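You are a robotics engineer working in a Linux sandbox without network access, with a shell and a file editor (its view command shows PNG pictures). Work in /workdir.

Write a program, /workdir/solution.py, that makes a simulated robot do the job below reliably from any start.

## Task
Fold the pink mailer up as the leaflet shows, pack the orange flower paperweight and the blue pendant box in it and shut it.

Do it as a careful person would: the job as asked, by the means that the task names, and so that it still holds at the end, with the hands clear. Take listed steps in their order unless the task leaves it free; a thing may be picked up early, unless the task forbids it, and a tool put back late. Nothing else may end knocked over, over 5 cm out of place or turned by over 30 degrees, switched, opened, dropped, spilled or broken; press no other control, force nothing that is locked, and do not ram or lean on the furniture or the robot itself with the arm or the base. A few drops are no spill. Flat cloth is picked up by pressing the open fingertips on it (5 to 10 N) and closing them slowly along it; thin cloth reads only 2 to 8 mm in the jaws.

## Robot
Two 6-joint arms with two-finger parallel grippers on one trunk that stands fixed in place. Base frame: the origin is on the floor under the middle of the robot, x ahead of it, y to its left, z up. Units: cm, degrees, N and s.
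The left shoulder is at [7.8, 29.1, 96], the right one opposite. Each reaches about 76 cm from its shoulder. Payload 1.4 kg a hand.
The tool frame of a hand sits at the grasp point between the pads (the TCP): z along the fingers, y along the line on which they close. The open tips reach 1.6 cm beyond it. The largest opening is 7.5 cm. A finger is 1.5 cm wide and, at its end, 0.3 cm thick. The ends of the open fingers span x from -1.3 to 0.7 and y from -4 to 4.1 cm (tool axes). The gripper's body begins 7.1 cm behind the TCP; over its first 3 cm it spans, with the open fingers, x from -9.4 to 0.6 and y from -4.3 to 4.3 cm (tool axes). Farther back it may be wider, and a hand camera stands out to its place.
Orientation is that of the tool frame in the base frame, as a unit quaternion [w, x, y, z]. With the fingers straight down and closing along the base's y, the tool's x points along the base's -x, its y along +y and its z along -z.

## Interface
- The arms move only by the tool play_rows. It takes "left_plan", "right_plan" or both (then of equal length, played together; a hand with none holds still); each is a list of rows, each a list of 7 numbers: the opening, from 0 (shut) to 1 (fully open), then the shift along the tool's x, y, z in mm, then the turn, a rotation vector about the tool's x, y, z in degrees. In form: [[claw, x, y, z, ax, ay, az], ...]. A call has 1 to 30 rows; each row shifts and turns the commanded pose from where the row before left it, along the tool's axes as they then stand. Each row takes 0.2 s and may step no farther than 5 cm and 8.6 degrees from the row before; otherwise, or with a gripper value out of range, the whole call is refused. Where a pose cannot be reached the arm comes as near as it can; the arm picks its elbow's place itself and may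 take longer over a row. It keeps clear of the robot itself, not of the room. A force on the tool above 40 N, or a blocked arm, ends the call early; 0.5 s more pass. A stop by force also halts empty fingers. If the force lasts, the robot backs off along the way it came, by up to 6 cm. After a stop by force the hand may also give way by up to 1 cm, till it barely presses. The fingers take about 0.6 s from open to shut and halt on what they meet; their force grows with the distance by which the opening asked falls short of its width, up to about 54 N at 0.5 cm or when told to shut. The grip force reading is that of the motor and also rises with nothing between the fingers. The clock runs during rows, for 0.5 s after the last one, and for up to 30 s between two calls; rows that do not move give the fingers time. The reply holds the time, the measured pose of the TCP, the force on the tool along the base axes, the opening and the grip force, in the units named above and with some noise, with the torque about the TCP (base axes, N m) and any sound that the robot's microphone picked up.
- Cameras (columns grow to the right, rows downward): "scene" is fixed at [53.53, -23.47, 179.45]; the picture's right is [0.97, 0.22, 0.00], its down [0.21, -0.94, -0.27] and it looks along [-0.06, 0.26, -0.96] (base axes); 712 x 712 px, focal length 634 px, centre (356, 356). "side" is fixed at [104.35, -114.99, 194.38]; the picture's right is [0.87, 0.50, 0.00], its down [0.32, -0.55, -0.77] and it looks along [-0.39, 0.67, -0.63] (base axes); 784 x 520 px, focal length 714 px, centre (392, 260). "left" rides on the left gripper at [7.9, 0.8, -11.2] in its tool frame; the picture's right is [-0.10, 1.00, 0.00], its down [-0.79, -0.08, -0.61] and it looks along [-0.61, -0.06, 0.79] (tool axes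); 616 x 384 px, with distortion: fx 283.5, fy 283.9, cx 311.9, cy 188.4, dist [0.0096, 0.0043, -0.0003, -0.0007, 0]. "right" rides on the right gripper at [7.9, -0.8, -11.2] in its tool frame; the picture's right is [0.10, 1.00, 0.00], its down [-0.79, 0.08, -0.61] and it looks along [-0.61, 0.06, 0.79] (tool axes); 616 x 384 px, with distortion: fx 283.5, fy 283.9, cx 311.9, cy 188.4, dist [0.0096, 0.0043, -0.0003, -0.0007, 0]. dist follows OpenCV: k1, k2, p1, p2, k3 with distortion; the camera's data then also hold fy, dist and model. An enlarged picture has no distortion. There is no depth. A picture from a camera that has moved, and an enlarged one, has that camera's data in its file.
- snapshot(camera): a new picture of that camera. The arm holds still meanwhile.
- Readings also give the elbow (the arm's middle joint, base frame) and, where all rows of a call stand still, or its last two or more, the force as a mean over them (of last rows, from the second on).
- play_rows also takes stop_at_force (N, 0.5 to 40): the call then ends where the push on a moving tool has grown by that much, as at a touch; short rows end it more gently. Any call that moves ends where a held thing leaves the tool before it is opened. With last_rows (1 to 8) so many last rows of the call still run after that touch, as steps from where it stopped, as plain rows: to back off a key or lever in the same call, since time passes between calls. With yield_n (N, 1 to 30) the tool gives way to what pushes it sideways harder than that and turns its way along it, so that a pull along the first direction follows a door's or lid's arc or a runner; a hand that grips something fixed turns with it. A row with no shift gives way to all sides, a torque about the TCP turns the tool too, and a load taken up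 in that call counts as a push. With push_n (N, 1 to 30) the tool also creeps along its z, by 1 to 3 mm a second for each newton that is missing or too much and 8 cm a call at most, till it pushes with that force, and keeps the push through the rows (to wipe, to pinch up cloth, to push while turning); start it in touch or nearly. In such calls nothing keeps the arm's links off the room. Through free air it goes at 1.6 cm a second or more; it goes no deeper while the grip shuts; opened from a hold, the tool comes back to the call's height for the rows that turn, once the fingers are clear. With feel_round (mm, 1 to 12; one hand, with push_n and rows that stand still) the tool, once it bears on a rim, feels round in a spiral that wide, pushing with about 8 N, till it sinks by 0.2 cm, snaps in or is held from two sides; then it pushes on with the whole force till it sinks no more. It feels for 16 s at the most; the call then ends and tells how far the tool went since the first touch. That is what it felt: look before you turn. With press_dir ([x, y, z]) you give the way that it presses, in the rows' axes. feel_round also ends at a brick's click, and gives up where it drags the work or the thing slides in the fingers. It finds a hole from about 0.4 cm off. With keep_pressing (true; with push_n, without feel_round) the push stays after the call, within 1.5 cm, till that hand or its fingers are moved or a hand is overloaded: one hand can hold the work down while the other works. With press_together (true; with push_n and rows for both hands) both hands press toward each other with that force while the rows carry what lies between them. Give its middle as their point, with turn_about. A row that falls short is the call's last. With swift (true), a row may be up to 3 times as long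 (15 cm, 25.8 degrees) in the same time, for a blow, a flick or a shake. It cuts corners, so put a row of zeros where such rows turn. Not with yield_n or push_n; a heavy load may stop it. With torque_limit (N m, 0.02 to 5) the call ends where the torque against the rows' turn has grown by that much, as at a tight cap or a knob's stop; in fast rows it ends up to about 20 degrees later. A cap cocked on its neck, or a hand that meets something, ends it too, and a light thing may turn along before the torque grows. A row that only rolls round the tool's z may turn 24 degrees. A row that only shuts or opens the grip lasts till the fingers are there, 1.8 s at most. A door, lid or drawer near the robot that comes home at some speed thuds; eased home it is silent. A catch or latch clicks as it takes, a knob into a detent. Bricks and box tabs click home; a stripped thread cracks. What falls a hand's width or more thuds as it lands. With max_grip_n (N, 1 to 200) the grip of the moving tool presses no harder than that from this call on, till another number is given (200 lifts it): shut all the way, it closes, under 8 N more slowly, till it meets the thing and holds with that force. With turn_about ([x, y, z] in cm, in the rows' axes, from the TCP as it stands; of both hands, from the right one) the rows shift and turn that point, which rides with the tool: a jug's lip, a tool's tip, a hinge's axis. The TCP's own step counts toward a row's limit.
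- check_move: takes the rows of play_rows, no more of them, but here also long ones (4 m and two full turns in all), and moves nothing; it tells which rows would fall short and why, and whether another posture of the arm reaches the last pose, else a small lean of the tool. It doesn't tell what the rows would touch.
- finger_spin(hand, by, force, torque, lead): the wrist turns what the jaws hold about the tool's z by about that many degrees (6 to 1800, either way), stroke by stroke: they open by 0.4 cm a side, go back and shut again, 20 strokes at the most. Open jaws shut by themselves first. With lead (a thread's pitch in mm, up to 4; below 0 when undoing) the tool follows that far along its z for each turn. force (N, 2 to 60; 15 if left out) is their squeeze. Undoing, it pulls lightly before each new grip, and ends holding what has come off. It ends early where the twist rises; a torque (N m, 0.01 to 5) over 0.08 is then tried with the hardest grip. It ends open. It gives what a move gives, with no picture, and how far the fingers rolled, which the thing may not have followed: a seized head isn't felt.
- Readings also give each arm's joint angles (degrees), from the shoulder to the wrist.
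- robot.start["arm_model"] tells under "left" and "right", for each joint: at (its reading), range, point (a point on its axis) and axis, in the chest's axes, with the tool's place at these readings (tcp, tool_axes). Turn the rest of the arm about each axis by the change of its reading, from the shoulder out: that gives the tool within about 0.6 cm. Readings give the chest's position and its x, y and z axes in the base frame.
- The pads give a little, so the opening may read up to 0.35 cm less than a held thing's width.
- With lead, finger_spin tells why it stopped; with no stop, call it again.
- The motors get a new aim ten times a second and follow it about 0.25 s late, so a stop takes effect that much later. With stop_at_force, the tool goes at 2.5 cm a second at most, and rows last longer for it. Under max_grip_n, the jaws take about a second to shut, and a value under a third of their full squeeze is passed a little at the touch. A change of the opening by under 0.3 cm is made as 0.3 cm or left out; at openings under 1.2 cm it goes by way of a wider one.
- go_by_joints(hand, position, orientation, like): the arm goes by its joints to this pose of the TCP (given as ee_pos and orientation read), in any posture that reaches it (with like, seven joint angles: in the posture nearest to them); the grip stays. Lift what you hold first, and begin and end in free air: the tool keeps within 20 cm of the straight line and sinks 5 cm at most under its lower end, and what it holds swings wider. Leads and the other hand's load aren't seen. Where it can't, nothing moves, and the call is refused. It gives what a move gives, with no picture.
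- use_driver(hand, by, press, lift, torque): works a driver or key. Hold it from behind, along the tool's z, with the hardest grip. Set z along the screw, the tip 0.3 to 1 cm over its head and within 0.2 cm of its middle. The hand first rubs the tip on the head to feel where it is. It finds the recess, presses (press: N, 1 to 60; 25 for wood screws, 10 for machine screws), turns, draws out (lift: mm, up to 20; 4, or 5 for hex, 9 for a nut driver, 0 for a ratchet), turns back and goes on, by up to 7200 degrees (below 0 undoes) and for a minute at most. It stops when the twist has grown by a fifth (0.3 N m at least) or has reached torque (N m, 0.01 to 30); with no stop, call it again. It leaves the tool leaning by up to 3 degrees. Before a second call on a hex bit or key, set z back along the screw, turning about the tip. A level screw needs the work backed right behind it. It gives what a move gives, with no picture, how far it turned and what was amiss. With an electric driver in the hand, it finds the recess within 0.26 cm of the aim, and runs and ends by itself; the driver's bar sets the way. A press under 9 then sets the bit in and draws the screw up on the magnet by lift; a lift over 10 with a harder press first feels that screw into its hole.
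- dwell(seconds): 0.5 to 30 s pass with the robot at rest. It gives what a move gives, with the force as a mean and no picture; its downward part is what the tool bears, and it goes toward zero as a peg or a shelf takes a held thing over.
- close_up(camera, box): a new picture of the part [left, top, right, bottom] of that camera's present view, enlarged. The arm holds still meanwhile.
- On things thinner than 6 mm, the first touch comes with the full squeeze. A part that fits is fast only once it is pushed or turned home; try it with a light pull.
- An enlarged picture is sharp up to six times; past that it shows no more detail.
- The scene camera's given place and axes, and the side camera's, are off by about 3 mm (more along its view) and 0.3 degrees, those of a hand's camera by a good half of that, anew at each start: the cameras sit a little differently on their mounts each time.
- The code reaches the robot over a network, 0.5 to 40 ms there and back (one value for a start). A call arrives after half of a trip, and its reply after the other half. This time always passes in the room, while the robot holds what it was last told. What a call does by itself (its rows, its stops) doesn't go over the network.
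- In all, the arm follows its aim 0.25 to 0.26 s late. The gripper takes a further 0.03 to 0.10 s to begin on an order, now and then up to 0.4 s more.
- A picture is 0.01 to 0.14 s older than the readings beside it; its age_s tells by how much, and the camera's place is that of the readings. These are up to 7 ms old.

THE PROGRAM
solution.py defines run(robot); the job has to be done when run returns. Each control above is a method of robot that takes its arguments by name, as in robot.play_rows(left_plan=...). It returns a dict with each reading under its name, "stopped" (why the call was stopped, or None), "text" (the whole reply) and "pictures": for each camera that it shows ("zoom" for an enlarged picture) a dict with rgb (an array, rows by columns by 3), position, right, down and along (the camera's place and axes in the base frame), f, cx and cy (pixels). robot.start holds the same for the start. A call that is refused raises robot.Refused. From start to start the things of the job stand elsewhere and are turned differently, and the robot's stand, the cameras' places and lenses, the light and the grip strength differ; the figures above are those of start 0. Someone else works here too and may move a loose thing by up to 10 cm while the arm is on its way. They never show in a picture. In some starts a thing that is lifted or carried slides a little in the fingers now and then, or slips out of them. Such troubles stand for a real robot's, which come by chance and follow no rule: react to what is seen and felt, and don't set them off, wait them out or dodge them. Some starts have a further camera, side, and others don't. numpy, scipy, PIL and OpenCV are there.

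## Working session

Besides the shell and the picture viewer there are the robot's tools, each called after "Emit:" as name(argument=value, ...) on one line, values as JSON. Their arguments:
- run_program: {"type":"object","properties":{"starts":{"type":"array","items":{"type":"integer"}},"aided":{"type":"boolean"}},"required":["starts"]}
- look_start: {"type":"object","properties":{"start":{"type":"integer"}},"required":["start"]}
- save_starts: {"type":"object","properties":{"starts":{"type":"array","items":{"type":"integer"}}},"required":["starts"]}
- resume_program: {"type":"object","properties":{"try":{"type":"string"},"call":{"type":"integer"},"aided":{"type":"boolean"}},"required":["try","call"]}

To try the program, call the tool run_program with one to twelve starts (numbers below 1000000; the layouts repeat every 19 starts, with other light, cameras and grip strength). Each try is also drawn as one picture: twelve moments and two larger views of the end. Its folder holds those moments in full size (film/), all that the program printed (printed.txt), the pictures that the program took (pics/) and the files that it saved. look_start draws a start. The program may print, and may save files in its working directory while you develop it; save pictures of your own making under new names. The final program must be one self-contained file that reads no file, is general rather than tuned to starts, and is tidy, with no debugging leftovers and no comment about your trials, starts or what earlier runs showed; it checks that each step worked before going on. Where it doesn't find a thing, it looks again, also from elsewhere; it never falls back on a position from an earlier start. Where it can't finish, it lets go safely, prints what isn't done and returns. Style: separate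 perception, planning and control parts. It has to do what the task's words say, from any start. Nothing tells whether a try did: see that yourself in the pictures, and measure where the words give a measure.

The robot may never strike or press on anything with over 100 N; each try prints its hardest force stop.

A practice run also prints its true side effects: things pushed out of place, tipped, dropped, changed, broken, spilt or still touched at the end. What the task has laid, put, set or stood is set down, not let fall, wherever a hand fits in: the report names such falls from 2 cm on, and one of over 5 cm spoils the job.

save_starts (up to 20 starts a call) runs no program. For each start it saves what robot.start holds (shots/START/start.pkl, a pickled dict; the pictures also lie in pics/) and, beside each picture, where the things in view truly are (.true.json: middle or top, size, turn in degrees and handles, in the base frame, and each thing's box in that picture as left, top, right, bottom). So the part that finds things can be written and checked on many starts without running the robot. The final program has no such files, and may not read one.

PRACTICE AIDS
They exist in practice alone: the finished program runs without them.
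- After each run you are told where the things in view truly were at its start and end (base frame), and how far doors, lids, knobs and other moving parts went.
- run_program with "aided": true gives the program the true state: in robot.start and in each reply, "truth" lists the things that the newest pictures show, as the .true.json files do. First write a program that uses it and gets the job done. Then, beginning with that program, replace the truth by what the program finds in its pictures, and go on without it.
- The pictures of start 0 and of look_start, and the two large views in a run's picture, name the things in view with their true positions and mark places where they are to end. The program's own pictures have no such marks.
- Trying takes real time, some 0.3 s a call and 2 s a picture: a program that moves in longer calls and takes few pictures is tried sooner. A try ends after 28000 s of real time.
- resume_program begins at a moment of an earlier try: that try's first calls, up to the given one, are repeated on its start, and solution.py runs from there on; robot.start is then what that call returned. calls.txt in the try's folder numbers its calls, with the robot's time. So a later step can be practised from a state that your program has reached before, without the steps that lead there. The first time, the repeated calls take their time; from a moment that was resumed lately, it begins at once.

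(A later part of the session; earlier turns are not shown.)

```bash
cd /workdir && cat src/c_plan.py
```

```text
# ============================================================================ planning

REST = np.array([0, -12, 82, 80, 90, 0.0])  # joint angles of an arm that is out of the way
NO_LOAD = np.zeros(6)


class Stuck(Exception):
    """A step can't be planned or didn't work."""


def hand_attitudes():
    leans = [np.eye(3)]
    for tilt in range(8, 73, 8):
        count = 4 * max(2, round(tilt / 8 + 0.6))
        leans += [turn(np.array([cos(a), sin(a), 0]), tilt) for a in np.arange(count) * 360 / count]
    return np.array([lean @ turn(Z, roll) @ FINGERS_DOWN for lean in leans for roll in range(0, 360, 30)])


ATTITUDES = hand_attitudes()


def tip_reach(R, way, gap=0.0):
    """How far the fingertips' ends stand out from their middle along a way."""
    along = np.abs(way @ R)
    return 0.55 * along[..., 0] + (0.22 + gap / 2) * along[..., 1]


class Scene:
    """What the arms have to keep clear of."""

    def __init__(self, mailer, things):
        self.mailer, self.things = mailer, things

    def clearance(self, balls, mailer=None, touching=(), other=None):
        """Spare room of arm postures, in cm beyond what is needed."""
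        room = np.minimum(BEAM.distance(balls), MAST.distance(balls)) - RADII - 2
        room[..., :2] = 9
        near_tip = np.minimum(0.12 * FROM_TIP, 1)
        for name, block in self.things.items():
            gaps = block.distance(balls) - RADII - near_tip
            room = np.minimum(room, np.where(FROM_TIP < 8, 9, gaps) if name in touching else gaps)
        gaps = balls[..., 2] - TABLE
        for name, distance in (mailer or self.mailer).distances(balls).items():
            gaps = np.minimum(gaps, np.where(FROM_TIP < 7, 9, distance) if name in touching else distance)
        gaps = (gaps - RADII) / np.maximum(near_tip, 0.3) - 0.6
        room = np.minimum(room, np.where(FROM_TIP < (2 if touching else 0), 9, gaps)).min(-1)
        return room if other is None else np.minimum(room, arm_clearance(balls, other))


def arm_clearance(balls, other):
    """Spare room between postures of one arm and one or more of the other."""
    other = other.reshape(-1, 3)
    radii = np.resize(RADII, len(other))
    squares = (balls**2).sum(-1)[..., None] + (other**2).sum(-1) - 2 * balls @ other.T
    return ((np.sqrt(np.maximum(squares, 0)) - radii).min(-1) - RADII).min(-1) - 1.3


def tightness(room):
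    return np.where(room < 0, 40 - 20 * room, 0) + 1.5 * np.maximum(2 - room, 0) ** 2


class Station:
    """A place that the fingertips have to pass, with what is asked of the hand there.

    place and liking are functions of the hand's attitudes; liking is a cost, about 1 for a fair one.
    """

    def __init__(self, place, liking, gap=0.0, mailer=None, touching=(), load=NO_LOAD, steady=1.0, turned=np.eye(3), attitudes=None):
        self.place = place if callable(place) else lambda R: np.broadcast_to(place, R.shape[:-1])
        self.liking, self.gap, self.mailer, self.touching, self.steady = liking, gap, mailer, touching, steady
        self.load, self.turned, self.attitudes = np.r_[load, 0, 0, 0][:6], turned, attitudes


class Course:
    """The attitudes in which one hand can pass a row of stations."""

    def __init__(self, scene, hand, stations, attitudes=None, keep=420):
        self.hand, self.stations, self.options = hand, stations, []
        usual = scene.mailer.axes @ ATTITUDES if attitudes is None else attitudes
        for station in stations:
            attitudes = usual if station.attitudes is None else station.attitudes
            R = station.turned @ attitudes
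            tips = station.place(R)
            q, spare = inverse(hand, tips, R)
            cost = station.liking(R) + tightness((spare - 7) / 5)
            best = np.argsort(cost)[:keep]
            best = best[cost[best] <= max(35, cost.min())]
            balls = arm_balls(hand, q[best], station.gap)
            cost = cost[best] + tightness(scene.clearance(balls, station.mailer, station.touching))
            self.options.append((cost, q[best], tips[best], attitudes[best], balls))

    def best(self, other=None, start=None):
        """(cost, poses, spheres) of the best way through, past the other arm's spheres."""
        total, trail, before = None, [], None
        for station, (cost, q, _, R, balls) in zip(self.stations, self.options):
            if other is not None:
                cost = cost + tightness(arm_clearance(balls, other))
            if total is None:
                total = cost if start is None else cost + np.abs(q - start).max(1) / 120
            else:
                swing = np.degrees(np.arccos(np.clip((np.einsum("aij,bij->ab", R, before[1]) - 1) / 2, -1, 1)))
                jump = np.abs(q[:, None] - before[0]).max(-1)
                step = total + station.steady * (swing / 25 + (swing / 22) ** 2) + 50 * (jump > 70)
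                trail.append(step.argmin(1))
                total = cost + step.min(1)
            before = q, R
        picks = [total.argmin()]
        for back in trail[::-1]:
            picks.insert(0, back[picks[0]])
        chosen = [[part[k] for part in option] for option, k in zip(self.options, picks)]
        poses = [Pose(c[2], s.turned @ c[3], s.gap, s.load) for c, s in zip(chosen, self.stations)]
        return total.min(), poses, np.array([c[4] for c in chosen])


class Pose:
    """An aim for one hand: fingertips, attitude, opening and the push (N, N cm) to exert."""

    def __init__(self, tip, R, gap, load=NO_LOAD):
        self.tip, self.R, self.gap, self.load = np.array(tip, float), R, gap, np.r_[load, 0, 0, 0][:6]

    def but(self, shift=0.0, gap=None, load=None):
        return Pose(self.tip + shift, self.R, self.gap if gap is None else gap, self.load if load is None else load)

    def toward(self, other, share):
        R = self.R @ rot_exp(share * rot_log(self.R.T @ other.R))
        return Pose(self.tip + share * (other.tip - self.tip), R, other.gap, self.load + share * (other.load - self.load))


def finely(poses, step):
    path = poses[:1]
    for a, b in zip(poses, poses[1:]):
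        count = int(max(np.linalg.norm(b.tip - a.tip), np.linalg.norm(rot_log(a.R.T @ b.R)) / 25) / step) + 1
        path += [a.toward(b, (k + 1) / count) for k in range(count)]
    return path


def plan_transit(scene, hand, start, goal, gap, other):
    """Joint angles that lead an arm from one posture to another through free air."""
    nodes = [start, goal, REST]
    for end in (start, goal):
        tip, R = forward(hand, end)
        home = unit((forward(hand, REST)[0] - tip) * [1, 1, 0])
        for shift in (4 * Z, 10 * Z, 18 * Z, -6 * R[:, 2], 6 * home + 3 * Z, 10 * home + 12 * Z, 5 * X + 6 * Z):
            nodes.append(inverse(hand, tip + shift, R)[0])
    chance = np.random.default_rng(0)
    mix = chance.dirichlet([1, 1, 0.7], 90) @ np.array(nodes[:3])
    nodes = np.r_[nodes, mix + chance.normal(0, [12, 14, 14, 18, 18, 25], mix.shape)]
    room = lambda q: scene.clearance(arm_balls(hand, q, gap), other=other)
    spare = room(nodes)
    usable = (spare > 1) & (nodes > JOINT_RANGE[:, 0] + 6).all(1) & (nodes < JOINT_RANGE[:, 1] - 6).all(1) & (nodes[:, 2] > 30)
    usable[:2] = True
    nodes, spare = nodes[usable], spare[usable]
    length = (np.abs(nodes[:, None] - nodes) * [1.5, 1.5, 1.5, 1, 1, 0.8]).max(-1) + 8
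    checked = set()
    for _ in range(250):
        route = shortest_route(length)
        if route is None:
            break
        for a, b in zip(route, route[1:]):
            if (a, b) not in checked:
                checked.add((a, b))
                share = np.linspace(0, 1, int(length[a, b] / 3) + 2)
                ramp = share * length[a, b] / 15
                need = np.minimum(np.minimum(spare[a] - 0.2 + ramp, spare[b] - 0.2 + ramp[::-1]), 1)
                if (room(nodes[a] + share[:, None] * (nodes[b] - nodes[a])) < need).any():
                    length[a, b] = length[b, a] = np.inf
                    break
        else:
            return nodes[route[1:]]
    raise Stuck(f"no free way for the {hand} arm")


def shortest_route(length):
    """The shortest way from node 0 to node 1 of a graph, or None."""
    total, back = length[0].copy(), np.zeros(len(length), int)
    for _ in range(5):
        step = total[:, None] + length
        better = step.min(0) < total
        back, total = np.where(better, step.argmin(0), back), np.minimum(total, step.min(0))
    route = [1]
    while route[0]:
        route.insert(0, back[route[0]])
    return route if np.isfinite(total[1]) else None
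```

```bash
cd /workdir && cat src/e_steps.py
```

```text
# ============================================================================ planning: ways to touch and hold

FRONT, BACK, LID, TUCK = "front wall", "back wall", "lid", "tuck flap"
BOTH_FINGERS = np.r_[FINGER_BALLS, FINGER_BALLS * [1, -1, 1, 1]]


def angle_between(a, b):
    return np.degrees(np.arccos(np.clip((a * b).sum(-1), -1, 1)))


def beyond(x, limit, width):
    return (np.maximum(x - limit, 0) / width) ** 2


def rise(R, way):
    """The angle by which a hand, from its tips to its wrist, runs along a way."""
    return 90 - angle_between(-R[..., 2], way)


def whichever(R):
    return np.zeros(len(R))


def upright(width):
    return lambda R: (angle_between(-R[..., 2], Z) / width) ** 2


def with_jaws(closing, pointing):
    """Both attitudes in which the jaws close along one way and point along another."""
    return np.array([np.c_[np.cross(y, pointing), y, pointing] for y in (closing, -closing)])


def swung(attitudes, axis, angles):
    return (turn(axis, np.array(angles))[:, None] @ attitudes).reshape(-1, 3, 3)


def on_face(point, normal, gap=0.0):
    return lambda R: point + normal * (gap + tip_reach(R, normal))[..., None]


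def outward(panel):
    """+1 for a panel of the right side, -1 for one of the left."""
    return 1 if panel.startswith("right") else -1


def side_flap(side):
    return side + " outer wall", side + " wall top", side + " inner wall"


def pushing(mailer, panel, u, v, also=()):
    """The station at which shut fingertips push on a panel's outer face."""
    origin, axes = mailer.frames()[panel]
    point, normal, sides = mailer.on(panel, u, v), -axes[:, 2], PANEL_SIDES[panel]

    def stand_off(R):
        local = (point + BOTH_FINGERS[:, :3] @ transpose(R) - origin) @ axes
        beside = np.maximum((local[..., :2] @ sides[:, :2].T + sides[:, 2]).max(-1), 0)
        bulge = BOTH_FINGERS[:, 3] ** 2 - beside**2
        return np.maximum(tip_reach(R, normal), np.where(bulge > 0, np.sqrt(np.abs(bulge)) + local[..., 2], -9).max(-1))

    def liking(R):
        return ((stand_off(R) - tip_reach(R, normal)) / 0.9) ** 2 + beyond(-rise(R, normal), -8, 25) + upright(55)(R)

    place = lambda R: point + normal * (CARD / 2 + stand_off(R))[..., None]
    return Station(place, liking, mailer=mailer, touching=(panel, *also))


def round_the_edge(first, panel):
    """Stations that lead from beyond a panel's free edge to behind it."""
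    axes = first.mailer.frames()[panel][1]
    behind, past = -1.1 * axes[:, 2], 2.5 * axes @ PANELS[panel][2]
    station = lambda shift, back, touching: Station(
        lambda R: first.place(R) + shift - back * R[..., 2], first.liking, mailer=first.mailer, touching=touching, steady=20, attitudes=first.attitudes)
    return [station(behind + past, 3, ()), station(behind + past, 0, ()), station(behind, 0, (panel,))]


def under_the_edge(mailer, panel, spots, liking, attitudes=None):
    """Stations that slide shut fingertips along the table under a raised edge."""
    return [Station(on_face(mailer.at(u, v), Z, height), liking, touching=(panel,), steady=20, attitudes=attitudes)
            for (u, v), height in zip(spots, (2.5, 0.15, 0.15))]


def short_of(point, pointing=-Z, clear=4.5):
    """The place from which a hand goes straight onto a point, well beyond the edge that it will pass."""
    return lambda R: point - R[..., 2] * clear / np.maximum(R[..., 2] @ pointing, 0.5)[..., None]


class Hold:
    """A way for the helping hand to keep the mailer in place: it presses with a force, or pinches."""

    def __init__(self, stations, attitudes=None, press=3.0, pinch=0.0, thickness=CARD):
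        self.stations, self.attitudes, self.press, self.pinch, self.thickness = stations, attitudes, press, pinch, thickness


def pressing_base(mailer, spots, states):
    holds = []
    for u, v in spots:
        above = Station(on_face(mailer.at(u, v, 2.5), Z, CARD), upright(38), touching=("base",))
        down = [Station(on_face(mailer.at(u, v), Z, CARD), upright(70), mailer=state, touching=("base",), steady=30) for state in states]
        holds.append(Hold([above, *down], press=19))
    return holds


def pinching(mailer, panel, spots, states, pointing=None, also=()):
    normal = mailer.facing(panel)
    pointing = -mailer.frames()[panel][1] @ PANELS[panel][2] if pointing is None else pointing
    attitudes = swung(with_jaws(normal, pointing), normal, range(-60, 61, 10))
    holds, touching = [], (panel, *also)
    for spot in spots:
        point = mailer.on(panel, *spot)
        stations = [Station(short_of(point, pointing), upright(45), 3, mailer),
                    Station(point, whichever, 3, mailer, touching, steady=30)]
        stations += [Station(point, whichever, CARD, state, touching, steady=30) for state in states]
        holds.append(Hold(stations, attitudes, pinch=25))
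    return holds


def pinching_side(mailer, side, states):
    """The holds that pinch a finished side wall from above."""
    across, touching, holds = mailer.way(1, 0), (*side_flap(side), side + " front ear", side + " back ear"), []
    attitudes = swung(with_jaws(across, -Z), across, range(-30, 61, 5))
    for v in (-1.5, 1):
        point = mailer.at(outward(side) * 8.45, v, 3.2)
        stations = [Station(short_of(point), upright(60), 3.5, mailer),
                    Station(point, whichever, 3.5, mailer, touching, steady=30)]
        stations += [Station(point, whichever, 1, state, touching, steady=30) for state in states]
        holds.append(Hold(stations, attitudes, press=8, pinch=15, thickness=1))
    return holds


class Plan:
    """The poses of the working hand for one step, and of the helping hand if there is one."""

    def __init__(self, cost, hand, poses, hold=None, hold_poses=None):
        self.cost, self.hand, self.poses, self.hold, self.hold_poses = cost, hand, poses, hold, hold_poses


RESTING = {hand: arm_balls(hand, REST, 0) for hand in SIDE}


def plan_alone(scene, hand, stations, attitudes=None):
    cost, poses, _ = Course(scene, hand, stations, attitudes).best(RESTING[OTHER[hand]], REST)
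    return Plan(cost, hand, poses)


def plan_with_help(scene, hand, stations, holds, attitudes=None):
    work = Course(scene, hand, stations, attitudes)
    cost, poses, free = work.best()
    plans = [Plan(cost + 300, hand, poses)]
    for rank, hold in enumerate(holds):
        if cost + rank + 3 < min(plan.cost for plan in plans):
            helper = Course(scene, OTHER[hand], hold.stations, hold.attitudes)
            balls = helper.best(free[::max(1, len(free) // 4)], REST)[2]
            work_cost, poses, balls = work.best(balls[-1], REST)
            hold_cost, hold_poses, _ = helper.best(balls, REST)
            plans.append(Plan(work_cost + hold_cost + rank, hand, poses, hold, hold_poses))
    return cheapest(plans)


def cheapest(plans):
    return min(plans, key=lambda plan: plan.cost)


# ============================================================================ planning: the steps

SPRING_BACK = 0.6  # the share of a fold that stays
STRADDLE_GAP = 7.4
PROPPED = 85  # the back wall's angle at which its ear fits under a side wall's top, and its wing is clear of it
FREE_EDGES = {FRONT: [(3, -10.37), (-3, -10.37)], "inner wall": [(19.88, -2.4), (19.88, 2.4)], "back ear": [(13.22, 7.3)]}


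def plan_lift_edge(scene, panel, roll):
    """One fingertip stands behind a flat panel's crease, the other at its edge; the hand then rolls over the first."""
    mailer = scene.mailer
    out = mailer.axes @ PANELS[panel][2]
    along = np.cross(out, Z)
    attitudes = swung(with_jaws(out, -Z), out, range(-30, 31, 6))
    plans = []
    for u, v in FREE_EDGES[panel.replace("left ", "").replace("right ", "")]:
        foot = mailer.at(u * PANELS[panel][2][0] or u, v, CARD) - out * (STRADDLE_GAP - 0.5)

        def place(height, foot=foot):
            return lambda R: foot + R[..., 1] * np.sign(R[..., 1] @ out)[..., None] * STRADDLE_GAP / 2 + Z * (height + 0.55 * np.abs(R[..., 2, :1]))

        stations = [Station(place(height), lambda R: (R[..., 2, 0] / 0.3) ** 2, STRADDLE_GAP, touching=tuple(PANELS), steady=60, turned=turn(along, angle))
                    for height, angle in ((2.5, -2.5), (0, -2.5), (0, roll / 2), (0, roll), (3, roll))]
        for hand in SIDE:
            plans.append(plan_alone(scene, hand, stations, attitudes))
            plans[-1].foot, plans[-1].along = foot, along
    return cheapest(plans)


def fold_angles(start, top, step):
    return np.linspace(start, top, int(np.ceil((top - start) / step)) + 1)


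def as_sweep(plan, mailer, panel, angles, force):
    """Marks a plan as one whose last poses push a panel through these angles, with about that force."""
    plan.panel, plan.angles, plan.force = panel, angles, force
    plan.ways = [mailer.folded({panel: angle}).facing(panel) for angle in angles]
    return plan


def plan_front_wall(scene, top):
    mailer = scene.mailer
    out, start = mailer.way(0, -1), mailer.folds[FRONT]
    angles = np.r_[fold_angles(start + 10, 125, 23), fold_angles(125, top, 12)[1:]]
    low = lambda R: beyond(-rise(R, out), -38, 5) + upright(60)(R) + (R[..., 0] @ out / 0.4) ** 2
    plans = []
    for hand, s in SIDE.items():
        u, stations = -2.7 * s, []
        for angle in angles:
            state = mailer.folded({FRONT: angle})
            normal = -state.facing(FRONT)
            way, least = (out, 14) if angle < 100 else (normal, 12)
            liking = low if angle < 35 else lambda R, way=way, least=least: beyond(-rise(R, way), -least, 8) + upright(50)(R)
            seen = state.folded({FRONT: angle + 25}) if angle < 100 else state
            stations.append(Station(on_face(state.on(FRONT, u, -9.3), normal, CARD / 2), liking, mailer=seen, touching=(FRONT,)))
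        entry = under_the_edge(mailer, FRONT, [(u, -12.5), (u, -11.8), (u, -9.3)], low)
        if start > 40:
            entry = round_the_edge(pushing(mailer, FRONT, u, -9.3), FRONT)
        holds = pressing_base(mailer, [(s * a, 2.5) for a in (1, 3, 5)], [mailer, mailer.folded({FRONT: top})])
        plans.append(plan_with_help(scene, hand, entry + stations, holds))
    return as_sweep(cheapest(plans), mailer, FRONT, angles, 4.5)


def about_back_crease(mailer, angle):
    return turn(mailer.way(1, 0), angle - mailer.folds[BACK])


def plan_back_wall(scene, ear, top):
    """The open jaws slide onto an ear that is a little raised, and turn the wall up by it."""
    mailer, s, slant = scene.mailer, outward(ear), 48
    held, wall = mailer.folded({ear: slant}), mailer.frames()[BACK][1]
    gap = np.clip((4.73 * sin(min(mailer.folds[ear], slant)) + 0.8) / cos(slant), 2.6, 4.5)
    depth = (0.2 + gap / 2 * cos(slant)) / sin(slant)
    grip = lambda state: state.on(ear, s * (EAR_U + depth), 7.4)
    normal, touching, out = held.facing(ear), (ear, BACK), wall @ [s, 0, 0]
    attitudes = swung(with_jaws(normal, -held.frames()[ear][1] @ [s, 0, 0]), normal, range(-50, 51, 5))
    stations = [Station(grip(held) + 4.3 * out + 2.5 * wall[:, 2], whichever, gap, touching=touching),
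                Station(grip(held) + 3.9 * out, whichever, gap, touching=touching, steady=50),
                Station(grip(held), whichever, gap, held, touching, steady=50)]
    states = [held.folded({BACK: angle}) for angle in fold_angles(mailer.folds[BACK], top, 16)[1:]]
    stations += [Station(grip(state), upright(120), CARD, state, touching, steady=50, turned=about_back_crease(mailer, state.folds[BACK])) for state in states]
    holds = pressing_base(mailer, [(-s * u, 0) for u in (1, 3.5, 6)], [mailer, states[-1]])
    return plan_with_help(scene, ear.split()[0], stations, holds, attitudes)


def plan_ear(scene, ear, top):
    mailer, s, is_front = scene.mailer, outward(ear), "front" in ear
    if is_front:  # the ear would jam on the base if its wall tipped inward
        mailer = mailer.folded({FRONT: 86})
        holds = pinching(mailer, FRONT, [(-s * u, -8.2) for u in (3, 5.5)], [mailer])
    else:
        holds = pressing_base(mailer, [(-s * u, 0) for u in (2, 4, 6)], [mailer])
    angles = np.r_[mailer.folds[ear], fold_angles(mailer.folds[ear] + 10, top, 27)]
    wall = mailer.folds[PANELS[ear][0]]
    first = np.clip((0.8 + 1.9 * cos(wall)) / max(sin(wall), 0.1), 2.4, 3.6)
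    height = lambda angle: (-1 if is_front else 1) * (HALF_DEPTH + np.interp(angle, [0, 60, 150], [first, 2.4, 1.6]))
    stations = [pushing(mailer.folded({ear: angle}), ear, s * 12.0, height(angle)) for angle in angles]
    plan = plan_with_help(scene, ear.split()[0], round_the_edge(stations[0], ear) + stations[1:], holds)
    return as_sweep(plan, mailer, ear, angles[1:], 1)


def propping(mailer, ear, states):
    """The hold that pinches a folded back ear and turns the back wall upright by it."""
    mailer, s, start = mailer.folded({ear: 90}), outward(ear), mailer.folds[BACK]
    grip = lambda angle: mailer.folded({BACK: angle}).on(ear, s * 11.1, 7.6)
    touching, across = (ear, ear.replace("back", "front")), mailer.way(1, 0)
    stations = [Station(lambda R: grip(start) - 4.5 * R[..., 2], whichever, 3, mailer, touching), Station(grip(start), whichever, 3, mailer, touching, steady=50)]
    steps = [(angle, force, mailer.folded({BACK: angle})) for angle, force in zip(np.linspace(start, PROPPED, 4)[1:], (6, 11, 13))]
    for angle, force, state in steps + [(PROPPED, 13, state) for state in states]:
        stations.append(Station(grip(angle), whichever, CARD, state, touching, -force * Z, 50, about_back_crease(mailer, angle)))
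    return Hold(stations, swung(with_jaws(across, -Z), across, range(-20, 31, 4)), press=2, pinch=28)


def crease_top_stations(mailer, side):
    """Shut fingers raise a side flap from under its edge, and end lying across the top of its outer wall."""
    s, (outer, top, inner), v = outward(side), side_flap(side), -1
    out = mailer.way(s, 0)
    touching = (outer, top, inner, side + " front ear", side + " back ear")
    leaning = lambda lean: swung(swung(with_jaws(out, -Z), np.cross(Z, out), [lean]), Z, range(-36, 37, 6))
    liking = lambda R: (R[..., 0] @ out / 0.4) ** 2
    station = lambda place, lean, state: Station(place, liking, 0, state, touching, steady=3, attitudes=leaning(lean))
    stations = [station(mailer.at(s * u, v, height), 42, mailer) for u, height in ((21.3, 2.7), (21, 0.35), (18.4, 0.35))]
    for folds, reach, lean in (((12, 8, 36), 2.8, 45), ((32, 8, 38), 2.7, 55), ((55, 8, 36), 2.6, 65), ((78, 7, 33), 2.6, 75), ((90, 10, 45), 2.4, 80), ((90, 12, 58), 2.2, 83)):
        state = mailer.folded(dict(zip((outer, top, inner), folds)))
        stations.append(station(on_face(state.on(inner, s * (INNER_U + reach), v), -state.facing(inner), CARD / 2), lean, state))
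    stations.append(station(mailer.at(s * 7.1, v, 6.6), 83, mailer.folded({outer: 90, top: 17, inner: 75})))
    stations.append(station(mailer.at(s * 6.8, v, 5.9), 80, mailer.folded({outer: 90, top: 90, inner: 40})))
    return stations


def roll_stations(mailer, side):
    """Open jaws take a creased side flap between them, stand its outer wall up and swing its inner wall down."""
    s, (outer, top, inner) = outward(side), side_flap(side)
    out = mailer.way(s, 0)
    touching = (outer, top, inner, side + " front ear", side + " back ear")
    forward_leans = swung(with_jaws(out, -Z), mailer.way(1, 0), range(0, 45, 3))
    inward = lambda tilt: Z * sin(tilt) - out * cos(tilt)

    def station(place, tilt, gap, state, load):
        attitudes = swung(forward_leans, np.cross(Z, out), [tilt])
        return Station(place, lambda R: (R[..., 2, 0] / 0.9) ** 2, gap, state, touching, load, 3, attitudes=attitudes)

    stations, start = [], mailer.folds[outer]
    for angle, reach, spare, force in ((start, 7.5, 0.9, 0), (start, 3.8, 0.8, 0), (start / 2 + 45, 3.8, 0, 2), (90, 3.7, 0, 3.5)):
        state = mailer.folded({outer: angle})
        outer_tip = state.on(outer, s * (WALL_U + reach), 0, -CARD / 2 - spare)
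        stations.append(station(outer_tip + inward(38) * FULL_GAP / 2, 38, FULL_GAP, state, force * state.facing(outer)))
    for swing, reach, tilt in ((88, 3.8, 32), (115, 3.7, 20), (135, 3.6, 10), (150, 3.5, 4), (163, 3.4, 0)):
        state = mailer.folded({outer: 90, top: 0.55 * swing, inner: 0.45 * swing})
        inner_tip = state.on(inner, s * (INNER_U + reach), 0, -CARD)
        gap = (WALL_U + CARD / 2 - (inner_tip - mailer.origin) @ out) / cos(tilt)
        stations.append(station(inner_tip - inward(tilt) * gap / 2, tilt, gap, state, -3 * out - 1.5 * Z))
    return stations + [station(mailer.at(s * 8.4, 0, 2.4), -5, 1.5, mailer.folded({outer: 90, top: 80, inner: 100}), -1.5 * out)]


def plan_side(scene, side):
    """Creases a side flap's top unless that is done, and rolls the flap in."""
    outer, top, inner = side_flap(side)
    s, mailer = outward(side), scene.mailer
    standing = mailer.folded({BACK: PROPPED + 2})
    first = crease_top_stations(standing, side) if mailer.folds[top] < 30 else []
    second = roll_stations(standing.folded({outer: 52, top: 55, inner: 36}) if first else standing, side)
    second[0].steady = 0
    states = [station.mailer for station in second[3:8:2]]
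    if mailer.folds[OTHER[side] + " outer wall"] < 80:
        holds = [propping(mailer, OTHER[side] + " back ear", states)]
    else:
        holds = pinching_side(mailer, OTHER[side], states)
    plan = plan_with_help(scene, side, first + second, holds)
    plan.creasing, plan.rolling, last = plan.poses[:len(first)], plan.poses[len(first):-1], plan.poses[-1]
    plan.rocking = [Pose(last.tip - mailer.way(s * shift, 0), turn(mailer.way(0, s), tilt) @ last.R, 0, last.load) for shift, tilt in ((0, 7), (0.4, -7))]
    return plan


def holding_tray(mailer, hand, states):
    """The holds by which a hand keeps the finished tray in place."""
    s = outward(hand)
    return pinching(mailer, FRONT, [(s * u, -8.2) for u in (3, -3, 5.5)], states) + pinching_side(mailer, hand, states)


def plan_turn(scene, hand, panel, spot, leans, top):
    """The jaws pinch a standing flap and turn it about its crease."""
    mailer = scene.mailer
    axes = mailer.frames()[panel][1]
    attitudes = swung(with_jaws(axes[:, 2], -axes @ PANELS[panel][2]), axes[:, 2], leans)
    point, touching = mailer.on(panel, *spot), (panel,)
    stations = [Station(lambda R: point - 4.5 * R[..., 2], whichever, 3.5, touching=touching), Station(point, whichever, 3.5, touching=touching, steady=50)]
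    angles = fold_angles(mailer.folds[panel], top, 19)[1:]
    for state in [mailer.folded({panel: angle}) for angle in angles]:
        stations.append(Station(state.on(panel, *spot), upright(150), CARD, state, touching, steady=50, turned=state.frames()[panel][1] @ axes.T))
    plan = plan_with_help(scene, hand, stations, holding_tray(mailer, OTHER[hand], [stations[-1].mailer]), attitudes)
    plan.panel, plan.angles = panel, angles
    return plan


def plan_turn_wing(scene, wing, top):
    s = outward(wing)
    return plan_turn(scene, wing.split()[0], wing, (s * (WING_U + 2.7), 16.3), s * np.arange(45, 81, 5), top)


def plan_turn_tuck_flap(scene, top):
    return cheapest(plan_turn(scene, hand, TUCK, (outward(hand) * 4.5, TUCK_V + 2.3), -outward(hand) * np.arange(0, 91, 10), top) for hand in SIDE)


def astride_lid(mailer, flap, stroke):
    """Stations at which one finger is behind the lid and the other before it, on a flap.

    The stroke lists (u, v, the lid's fold, the flap's fold, the fingers' room before and behind the lid, their push).
    """
    stations = []
    for u, v, lid, fold, ahead, behind, push in stroke:
        state, turned = mailer.folded({LID: lid, flap: fold}), turn(mailer.way(1, 0), lid - mailer.folds[LID])
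        stations.append(Station(state.on(LID, u, v, (ahead - behind) / 2), upright(70), ahead + behind, state, (flap, LID, TUCK), push, 50, turned))
    return stations


def along_lid(mailer, leans):
    axes = mailer.frames()[LID][1]
    return swung(with_jaws(axes[:, 2], -axes[:, 1]), axes[:, 2], leans)


def plan_squeeze_wing(scene, wing):
    """The jaws wipe a half folded wing toward the lid and shut on both."""
    mailer, s, hand = scene.mailer, outward(wing), wing.split()[0]
    inward, start = mailer.way(-s, 0), mailer.folds[wing]
    stations = astride_lid(mailer, wing, [(s * u, v, mailer.folds[LID], fold, ahead, behind, force * inward) for u, v, fold, ahead, behind, force in (
        (13.5, 18.5, start, 2.4, 1.6, 0), (12.2, 16.3, start, 2.4, 1.6, 0), (8.4, 16.3, 90, 2.4, 1.1, 3), (6.6, 16.3, 122, 2.6, 0.6, 3.5),
        (5.1, 16.3, 135, 2.7, 0.4, 3), (5.1, 16.3, 150, 2.1, 0.15, 1), (5.1, 16.3, 90, 5.2, 2.3, 0), (11, 22, 90, 5.2, 2.3, 0))])
    attitudes = along_lid(mailer, s * np.arange(-55, -14, 5))
    leading = np.maximum(-attitudes[..., 2] @ inward, -(attitudes[..., 2] * cos(40) + attitudes[..., 0] * sin(40)) @ inward)
    plan = plan_with_help(scene, hand, stations, holding_tray(mailer, OTHER[hand], [stations[3].mailer]), attitudes[leading < 0.1])
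    plan.shut, plan.held = 5, 5
    return plan


def plan_squeeze_tuck_flap(scene, tipped=62):
    """The jaws wipe the half folded tuck flap toward the lid, shut on both, and tip the lid forward."""
    mailer = scene.mailer
    lid, rest = mailer.folds[LID], max(0.6 * tipped, mailer.folds[LID])
    along = -mailer.frames()[LID][1][:, 1]
    stroke = [(0, TUCK_V + above, lid, fold, ahead, behind, force * along) for above, fold, ahead, behind, force in (
        (5, mailer.folds[TUCK], 2.3, 3.2, 0), (1.8, 62, 2.4, 3.1, 2), (0.1, 92, 2.9, 2.6, 5), (-1.5, 118, 2.9, 2, 5),
        (-2.6, 130, 2.9, 0.6, 5), (-3.0, 134, 3.2, 0.3, 3), (-3.0, 134, 3.2, 0.2, 2))]
    stroke += [(0, TUCK_V - 3.0, angle, 134, 3.2, 0.2, -3 * Z) for angle in np.linspace(lid, tipped, 5)[1:]]
    stroke += [(0, TUCK_V + above, rest, fold, ahead, behind, NO_LOAD) for above, fold, ahead, behind in (
        (-3.0, 134, 3.2, 0.2), (-3.0, 90, 5.4, 1.1), (2, 84, 5.4, 1.1))]
    plan = cheapest(plan_alone(scene, hand, astride_lid(mailer, TUCK, stroke), along_lid(mailer, range(-35, 36, 5))) for hand in SIDE)
    plan.shut, plan.held = 6, 10
    return plan


def plan_shut(scene):
    """One fingertip presses the lid down while the other keeps the tuck flap in, till that is behind the front wall."""
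    mailer, across = scene.mailer, scene.mailer.way(1, 0)
    start, stations = mailer.folds[LID], []
    for angle, lean, gap, above, force in ((start, 0, 7, 5, 0), (start, 0, 7, 0, 0), (54, 0, 6, 0, 2), (59, 10, 3.3, 0, 2.5), (73, 22, 3.3, 0, 3),
                                           (78, 5, 4.5, 0, 3), (90, -3, 4.7, 0, 5), (90, -3, 4.7, 4, 0)):
        state, turned = mailer.folded({LID: max(angle, start)}), turn(across, lean)
        place = state.on(LID, 0, TUCK_V - 3.7, -CARD / 2) + turned @ mailer.way(0, -gap / 2) + above * Z
        stations.append(Station(place, upright(70), gap, state, (LID, TUCK, FRONT), -force * Z, 50, turned))
    attitudes = swung(with_jaws(mailer.way(0, 1), -Z), mailer.way(0, 1), range(-24, 25, 6))
    return cheapest(plan_alone(scene, hand, stations, attitudes) for hand in SIDE)


def plan_shift(scene, goal):
    """One hand takes the mailer to another place by its front wall."""
    mailer = scene.mailer
    states = [Mailer(mailer.origin + t * (goal.origin - mailer.origin), mailer.yaw + t * wrap(goal.yaw - mailer.yaw), mailer.folds) for t in (1 / 3, 2 / 3, 1)]
    plans = []
    for u in (-3, 3):
        hold = pinching(mailer, FRONT, [(u, -8.3)], [])[0]
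        stations = hold.stations + [Station(state.on(FRONT, u, -8.3), whichever, CARD, state, (FRONT,), steady=30, turned=turn(Z, state.yaw - mailer.yaw)) for state in states]
        plans += [plan_alone(scene, hand, stations, hold.attitudes) for hand in SIDE]
    return cheapest(plans)
```

```bash
cd /workdir && cat src/d_ctrl.py src/f_skills.py
```

```text
# ============================================================================ control


class Arm:
    """Turns aims into rows, making up for the joints' offsets, friction and give."""

    def __init__(self, hand, reading):
        self.hand, self.offset, self.rub = hand, np.zeros(6), np.zeros(6)
        self.read(reading)
        self.restart(self.gap)

    def read(self, reading):
        R = Rotation.from_quat(np.roll(reading[self.hand + "_orientation"], -1)).as_matrix()
        self.read_pose = reading[self.hand + "_ee_pos"] + R @ TIP, R
        self.read_joints = inverse(self.hand, *self.read_pose)[0]
        self.gap = reading[self.hand + "_finger_gap"]
        self.grip = reading[self.hand + "_gripper_force"]
        self.force = np.array(reading[self.hand + "_ft_force"])

    def restart(self, gap):
        """The command has become the measured pose."""
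        self.command = self.read_pose
        self.aim = Pose(*self.pose, gap)

    @property
    def joints(self):
        return self.read_joints + self.offset

    @property
    def pose(self):
        return forward(self.hand, self.joints)

    @property
    def tip(self):
        return self.pose[0]

    @property
    def aim_joints(self):
        return inverse(self.hand, self.aim.tip, self.aim.R)[0]

    def balls(self):
        return arm_balls(self.hand, self.aim_joints, self.aim.gap)

    def rows_to_joints(self, q, gap):
        tip, R = forward(self.hand, q)
        rows = []
        while True:
            now, axes = self.command
            shift = axes.T @ ((tip - R @ TIP) - (now - axes @ TIP))
            twist = rot_log(axes.T @ R)
            share = 1 / max(np.linalg.norm(shift) / 4.95, np.linalg.norm(twist) / 8.5, 1)
            turned = axes @ rot_exp(twist * share)
            self.command = now - axes @ TIP + axes @ shift * share + turned @ TIP, turned
            rows.append([float(x) for x in (np.clip(gap / FULL_GAP, 0, 1), *shift * share * 10, *twist * share)])
            if share == 1:
                return rows

    def deflection(self, pose):
        """Joint angles of a pose, and by how much its load bends the joints."""
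        q = inverse(self.hand, pose.tip, pose.R)[0]
        torque = jacobian(self.hand, q).T @ np.r_[np.degrees(pose.load[:3]), pose.load[3:]] / 100
        return q, np.degrees(torque / JOINT_STIFFNESS)

    def compliance(self):
        """The fingertips' give, in cm for a newton."""
        J = np.degrees(jacobian(self.hand, self.aim_joints)[:3])
        return J @ (J / JOINT_STIFFNESS).T / 100

    def rows_to(self, pose):
        (q, bend), (q_before, bend_before) = self.deflection(pose), self.deflection(self.aim)
        self.rub = np.clip(self.rub + (q - q_before + 0.3 * (bend - bend_before)) / 0.12, -1, 1)
        self.aim = pose
        return self.rows_to_joints(q - self.offset + JOINT_FRICTION * self.rub + bend, pose.gap)

    def rows_along(self, poses, step=3.0, swing=6.0):
        rows = []
        for pose in poses:
            a = self.aim
            twist = rot_log(a.R.T @ pose.R)
            count = max(np.linalg.norm(pose.tip - a.tip) / step, np.linalg.norm(twist) / swing, np.linalg.norm((pose.load - a.load)[:3]) / 4, 1)
            for t in np.linspace(0, 1, int(np.ceil(count - 1e-6)) + 1)[1:]:
                rows += self.rows_to(a.toward(pose, t))
        return rows

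    def rows_through(self, postures, gap):
        rows = []
        for q in postures:
            start = self.aim_joints
            tips, R = forward(self.hand, np.linspace(start, q, 9))
            travel = np.linalg.norm(np.diff(tips, axis=0), axis=1).max() / 4.2
            swing = np.linalg.norm(rot_log(transpose(R[:-1]) @ R[1:]), axis=1).max() / 7.6
            for between in np.linspace(start, q, int(8 * max(travel, swing)) + 2)[1:]:
                rows += self.rows_to(Pose(*forward(self.hand, between), gap))
        return rows

    def rows_to_trim(self):
        """A nudge that takes each joint the last bit through its friction."""
        error = self.aim_joints - self.joints
        command, way = inverse(self.hand, *self.command)[0], np.sign(error)
        held = np.maximum((command - self.read_joints) * way, 0.7 * JOINT_FRICTION)
        off = np.abs(error) > [0.08, 0.1, 0.1, 0.2, 0.2, 0.5]
        self.rub = np.where(off, way, self.rub)
        return self.rows_to_joints(np.where(off, self.read_joints + error + way * held, command), self.aim.gap)


class Body:
    """Both arms, and the calls that move them."""

    def __init__(self, robot):
        self.robot, self.heard = robot, ""
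        self.arms = {hand: Arm(hand, robot.start) for hand in SIDE}

    def note(self, reading):
        self.heard += "".join(line for line in reading["text"].splitlines() if line.startswith("heard"))
        for arm in self.arms.values():
            if arm.hand + "_ee_pos" in reading:
                arm.read(reading)
        return reading

    def play(self, plans, **options):
        """Plays rows; tells whether they ran to their end."""
        count = max(map(len, plans.values()))
        plans = {hand: rows + [[rows[-1][0], 0, 0, 0, 0, 0, 0]] * (count - len(rows)) for hand, rows in plans.items()}
        for first in range(0, count, 30):
            reply = self.note(self.robot.play_rows(**{hand + "_plan": rows[first:first + 30] for hand, rows in plans.items()}, **options))
            if reply["stopped"] or "out of reach" in reply["text"]:
                for hand in plans:
                    self.arms[hand].restart(self.arms[hand].aim.gap)
                return False
        return True

    def move(self, hand, poses, step=3.0, swing=6.0, **options):
        return self.play({hand: self.arms[hand].rows_along(poses, step, swing)}, **options)

    def trim(self, hand, tolerance=0.12, tries=2):
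        arm = self.arms[hand]
        for _ in range(tries):
            if np.linalg.norm(arm.tip - arm.aim.tip) > tolerance:
                self.play({hand: arm.rows_to_trim()})

    def travel(self, scene, hand, pose):
        """Takes a hand through free air to a pose."""
        arm = self.arms[hand]
        goal = inverse(hand, pose.tip, pose.R)[0]
        way = plan_transit(scene, hand, arm.aim_joints, goal, max(pose.gap, min(arm.gap, 3)), self.arms[OTHER[hand]].balls())
        return self.play({hand: arm.rows_through(way, pose.gap)})

    def rest(self, scene, hand):
        return self.travel(scene, hand, Pose(*forward(hand, REST), self.arms[hand].aim.gap))

    def wait(self, seconds):
        self.note(self.robot.dwell(seconds=seconds))


# ============================================================================ control: skills


DEBUG = True


class Hands(Body):
    """Carries out plans."""

    def __init__(self, robot):
        super().__init__(robot)
        self.helper, self.pinching = None, False

    def take_hold(self, scene, plan):
        hand, hold, poses = OTHER[plan.hand], plan.hold, plan.hold_poses
        self.travel(scene, hand, poses[0])
        self.move(hand, poses[1:2], step=1.2)
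        if hold.pinch:
            self.move(hand, [poses[1].but(gap=0)] * 3, max_grip_n=hold.pinch)
            if not 0.05 < self.arms[hand].gap < hold.thickness + 0.5:
                raise Stuck("the helping hand missed the card")
        turning = [pose.but(gap=0) for pose in poses[2:5] if pose.load.any()]
        self.move(hand, [poses[1].but(gap=0, load=-hold.press * Z), *turning], step=0.6, swing=3)
        self.helper, self.pinching = hand, bool(hold.pinch)
        self.way_back = max(np.linalg.norm(poses[1].tip - poses[0].tip), 4.5)

    def let_go(self, hand, gap=3.0, back=4.5):
        """Unloads a hand, opens it if it grips, and draws it back."""
        arm = self.arms[hand]
        pose = arm.aim.but(load=NO_LOAD)
        if hand == self.helper:
            self.helper, back = None, self.way_back
        if arm.gap > 0.12 and arm.grip > 3 and gap:
            self.move(hand, [pose] + [pose.but(gap=gap)] * 3, max_grip_n=200)
            pose = pose.but(gap=gap)
        self.move(hand, [pose, pose.but(-back * pose.R[:, 2])], step=1.5)

    def work(self, hand, poses, step=1.0, swing=4.0, share=1.0, **options):
        """Moves the working hand while the helping one takes up its sideways push."""
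        if not self.helper:
            return self.move(hand, poses, step, swing, **options)
        arm, helper = self.arms[hand], self.arms[self.helper]
        held = helper.aim
        for attempt in (poses, poses[-1:]):
            rows, helper_rows = [], []
            for pose in attempt:
                part = arm.rows_along([pose], step, swing)
                push = -share * pose.load[:3] * [1, 1, 0]
                twist = np.cross(pose.tip - held.tip, push) * self.pinching
                loads = np.linspace(helper.aim.load, np.r_[push[:2], held.load[2], twist], len(part) + 1)[1:]
                rows += part
                helper_rows += [row for load in loads for row in helper.rows_to(held.but(load=load))]
            if self.play({hand: rows, self.helper: helper_rows}, **options):
                return True
        return False

    def steer(self, hand, poses, most, tolerance=0.3, tries=2, step=1.0):
        """Leads the fingertips through poses, pushing harder, up to a limit, where they lag behind."""
        arm, extra = self.arms[hand], np.zeros(3)
        for pose in poses:
            for _ in range(tries + 2 * (pose is poses[-1])):
                load = pose.load[:3] + extra
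                load *= min(1, most / max(np.linalg.norm(load), 1e-6))
                self.work(hand, [pose.but(load=load)], step)
                lag = pose.tip - arm.tip
                extra = load - pose.load[:3] + 0.7 * np.linalg.solve(arm.compliance() + 0.08 * np.eye(3), lag)
                if np.linalg.norm(lag) < tolerance:
                    break

    def push_along(self, hand, poses, ways, force, lead=5):
        """Pushes the fingertips along a path, aiming just ahead of them, and harder where they stall."""
        arm, path = self.arms[hand], finely([pose.but(load=way) for pose, way in zip(poses, ways)], 0.25)
        tips, last = np.array([pose.tip for pose in path]), len(path) - 1
        at, push, aside, stalls = 0, force, np.zeros(3), 0
        while at < last - 1 and stalls < 6:
            aim = min(at + lead, last)
            way = unit(path[at].load[:3])
            self.work(hand, [path[aim].but(load=push * way + aside)], step=1.3, swing=6)
            now = at + np.linalg.norm(tips[at:aim + 8] - arm.tip, axis=1).argmin()
            off, tangent = tips[now] - arm.tip, unit(tips[min(now + 2, last)] - tips[max(now - 2, 0)])
            aside = 0.8 * aside + 0.6 * np.linalg.solve(arm.compliance() + 0.08 * np.eye(3), off - tangent * (off @ tangent))
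            push = np.clip(push + 2.2 * (0.8 - min((now - at) / (aim - at), 1.3)), 0, 2 * force + 7)
            stalls = 0 if now > at + 1 else stalls + 1
            at = now
            if DEBUG: print('   push', at, last, round(push, 1), aside, off)
        return at >= last - 3

    def lift_edge(self, scene, plan, roll, press=26, grip=20):
        hand, low = plan.hand, plan.poses[1]
        down = -press * Z

        def rolled(angle, share=1.0):
            T = turn(plan.along, angle)
            tip = plan.foot + T @ (low.tip - plan.foot)
            return Pose(tip, T @ low.R, 0, np.r_[down, share * np.cross(plan.foot - tip, down)])

        self.travel(scene, hand, plan.poses[0])
        self.move(hand, [low.but(0.4 * Z), low.but(0.4 * Z)], step=1)
        self.trim(hand)
        self.move(hand, [low.but(load=-4 * Z), low.but(load=down)], step=1)
        self.move(hand, [low.but(gap=0, load=down)] * 3, max_grip_n=grip)
        self.move(hand, [rolled(0, share) for share in (0.3, 0.6, 0.8, 1)] + [rolled(angle) for angle in np.arange(2.5, roll + 2.6, 2.5)])
        self.wait(3)
        last = self.arms[hand].aim.but(gap=FULL_GAP)
        self.move(hand, [last] * 3, max_grip_n=200)
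        self.move(hand, [last.but(load=NO_LOAD), plan.poses[-1].but(gap=FULL_GAP)], step=1.5)

    def sweep(self, scene, plan):
        """Folds a panel well past its place and holds it there, so that it springs back to its place."""
        hand, entry = plan.hand, len(plan.poses) - len(plan.angles)
        self.take_hold(scene, plan)
        self.travel(scene, hand, plan.poses[0])
        self.move(hand, plan.poses[1:entry], step=0.9)
        self.trim(hand, 0.25, 1)
        self.push_along(hand, plan.poses[entry - 1:], plan.ways[:1] + plan.ways, plan.force)
        self.wait(10)
        clear = np.abs(plan.angles - (SPRING_BACK * plan.angles[-1] - 22)).argmin()
        back = plan.poses[entry + clear:-1][::-1]
        self.work(hand, [*back, back[-1].but(-0.5 * plan.ways[clear] - 5 * back[-1].R[:, 2])], step=1.5)
        self.let_go(self.helper)

    def turn_by_ear(self, scene, plan):
        hand, poses = plan.hand, plan.poses
        self.take_hold(scene, plan)
        self.travel(scene, hand, poses[0])
        self.move(hand, poses[1:3], step=0.9)
        self.move(hand, [poses[2].but(gap=0)] * 3, max_grip_n=28)
        if self.arms[hand].gap > 0.05:
            self.work(hand, [pose.but(gap=0) for pose in poses[3:]], step=0.6, swing=3)
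            self.wait(10)
            self.work(hand, [pose.but(gap=0) for pose in poses[-2:-4:-1]], step=0.6, swing=3)
        self.let_go(hand, poses[0].gap)
        self.let_go(self.helper)

    def turn_flap(self, scene, plan):
        hand, poses = plan.hand, plan.poses
        self.take_hold(scene, plan)
        self.travel(scene, hand, poses[0])
        self.move(hand, poses[1:2], step=1.2)
        self.move(hand, [poses[1].but(gap=0)] * 3, max_grip_n=35)
        if self.arms[hand].gap > 0.05:
            turning = [pose.but(gap=0) for pose in poses[2:]]
            self.work(hand, turning, step=0.6, swing=4)
            self.wait(10)
            self.work(hand, turning[-2:-4:-1], step=0.6, swing=4)
        self.let_go(hand, poses[0].gap)
        self.let_go(self.helper)

    def squeeze_flap(self, scene, plan):
        hand, poses = plan.hand, plan.poses
        if plan.hold:
            self.take_hold(scene, plan)
        self.travel(scene, hand, poses[0])
        self.trim(hand)
        self.work(hand, poses[1:plan.shut], step=0.5)
        self.work(hand, [poses[plan.shut]] * 3 + poses[plan.shut:plan.held + 1], step=0.6, swing=3, max_grip_n=25)
        self.wait(10)
        self.work(hand, [pose for pose in poses[plan.held + 1:] for _ in range(2)], max_grip_n=200)
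        if plan.hold:
            self.let_go(self.helper)

    def shut_lid(self, scene, plan):
        hand, poses = plan.hand, plan.poses
        self.travel(scene, hand, poses[0])
        self.trim(hand)
        self.heard = ""
        for pose in poses[1:-1]:
            self.move(hand, [pose], step=0.4, swing=3)
        for force in (10, 18):
            self.move(hand, [poses[-2].but(load=-force * Z)] * 2)
        self.wait(10)
        self.move(hand, [poses[-2].but(load=NO_LOAD), poses[-1]])

    def crease_top(self, scene, plan):
        hand, poses = plan.hand, plan.creasing
        inward = -scene.mailer.way(outward(hand), 0)
        self.travel(scene, hand, poses[0])
        self.move(hand, poses[1:3], step=1)
        self.steer(hand, poses[3:-1], 5)
        presses = [poses[-2].but(load=side * inward - down * Z) for down, side in ((6, 3), (12, 6), (18, 9), (24, 10), (28, 8))]
        self.work(hand, [pose for press in presses for pose in (press, press)] + [poses[-1].but(load=3 * inward - 26 * Z)], share=0.7)
        self.wait(10)
        last = poses[-1]
        self.work(hand, [last, last.but(2 * Z), last.but(3 * Z - 4 * last.R[:, 2])])

    def roll_in(self, scene, plan):
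        """Rolls a creased side flap in and rocks the jaws on it; tells whether its tab clicked home."""
        hand, arm = plan.hand, self.arms[plan.hand]
        self.travel(scene, hand, plan.rolling[0])
        self.trim(hand)
        self.steer(hand, plan.rolling[1:], 6, step=0.6)
        self.heard = ""
        level, tilted = plan.rocking
        for grip in (12, 15, 19):
            self.work(hand, [tilted.but(gap=arm.gap + 0.6)] * 2, swing=3, max_grip_n=200)
            self.work(hand, [tilted] * 3, max_grip_n=grip)
            for _ in range(2):  # one stroke lifts the tab over the base, the other sinks it into its slot
                self.work(hand, [level.but((arm.tip - level.tip) * Z + 0.2 * Z, load=level.load + np.r_[3 * Z, 0, 0, 0])] * 2, swing=2)
                self.work(hand, [tilted.but(load=tilted.load - np.r_[1.5 * Z, 0, 0, 0])] * 2, swing=2)
                if "click" in self.heard:
                    break
            if "click" in self.heard:
                break
        self.work(hand, [level.but(load=NO_LOAD)], swing=2)
        self.let_go(hand)
        return "click" in self.heard

    def shift(self, scene, plan):
        hand, poses = plan.hand, plan.poses
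        self.travel(scene, hand, poses[0])
        self.move(hand, poses[1:2], step=1.5)
        self.move(hand, [poses[1].but(gap=0)] * 3, max_grip_n=20)
        if self.arms[hand].gap > 0.05:
            self.move(hand, [pose.but(gap=0) for pose in poses[2:]], step=2, swing=5)
        self.let_go(hand)
```

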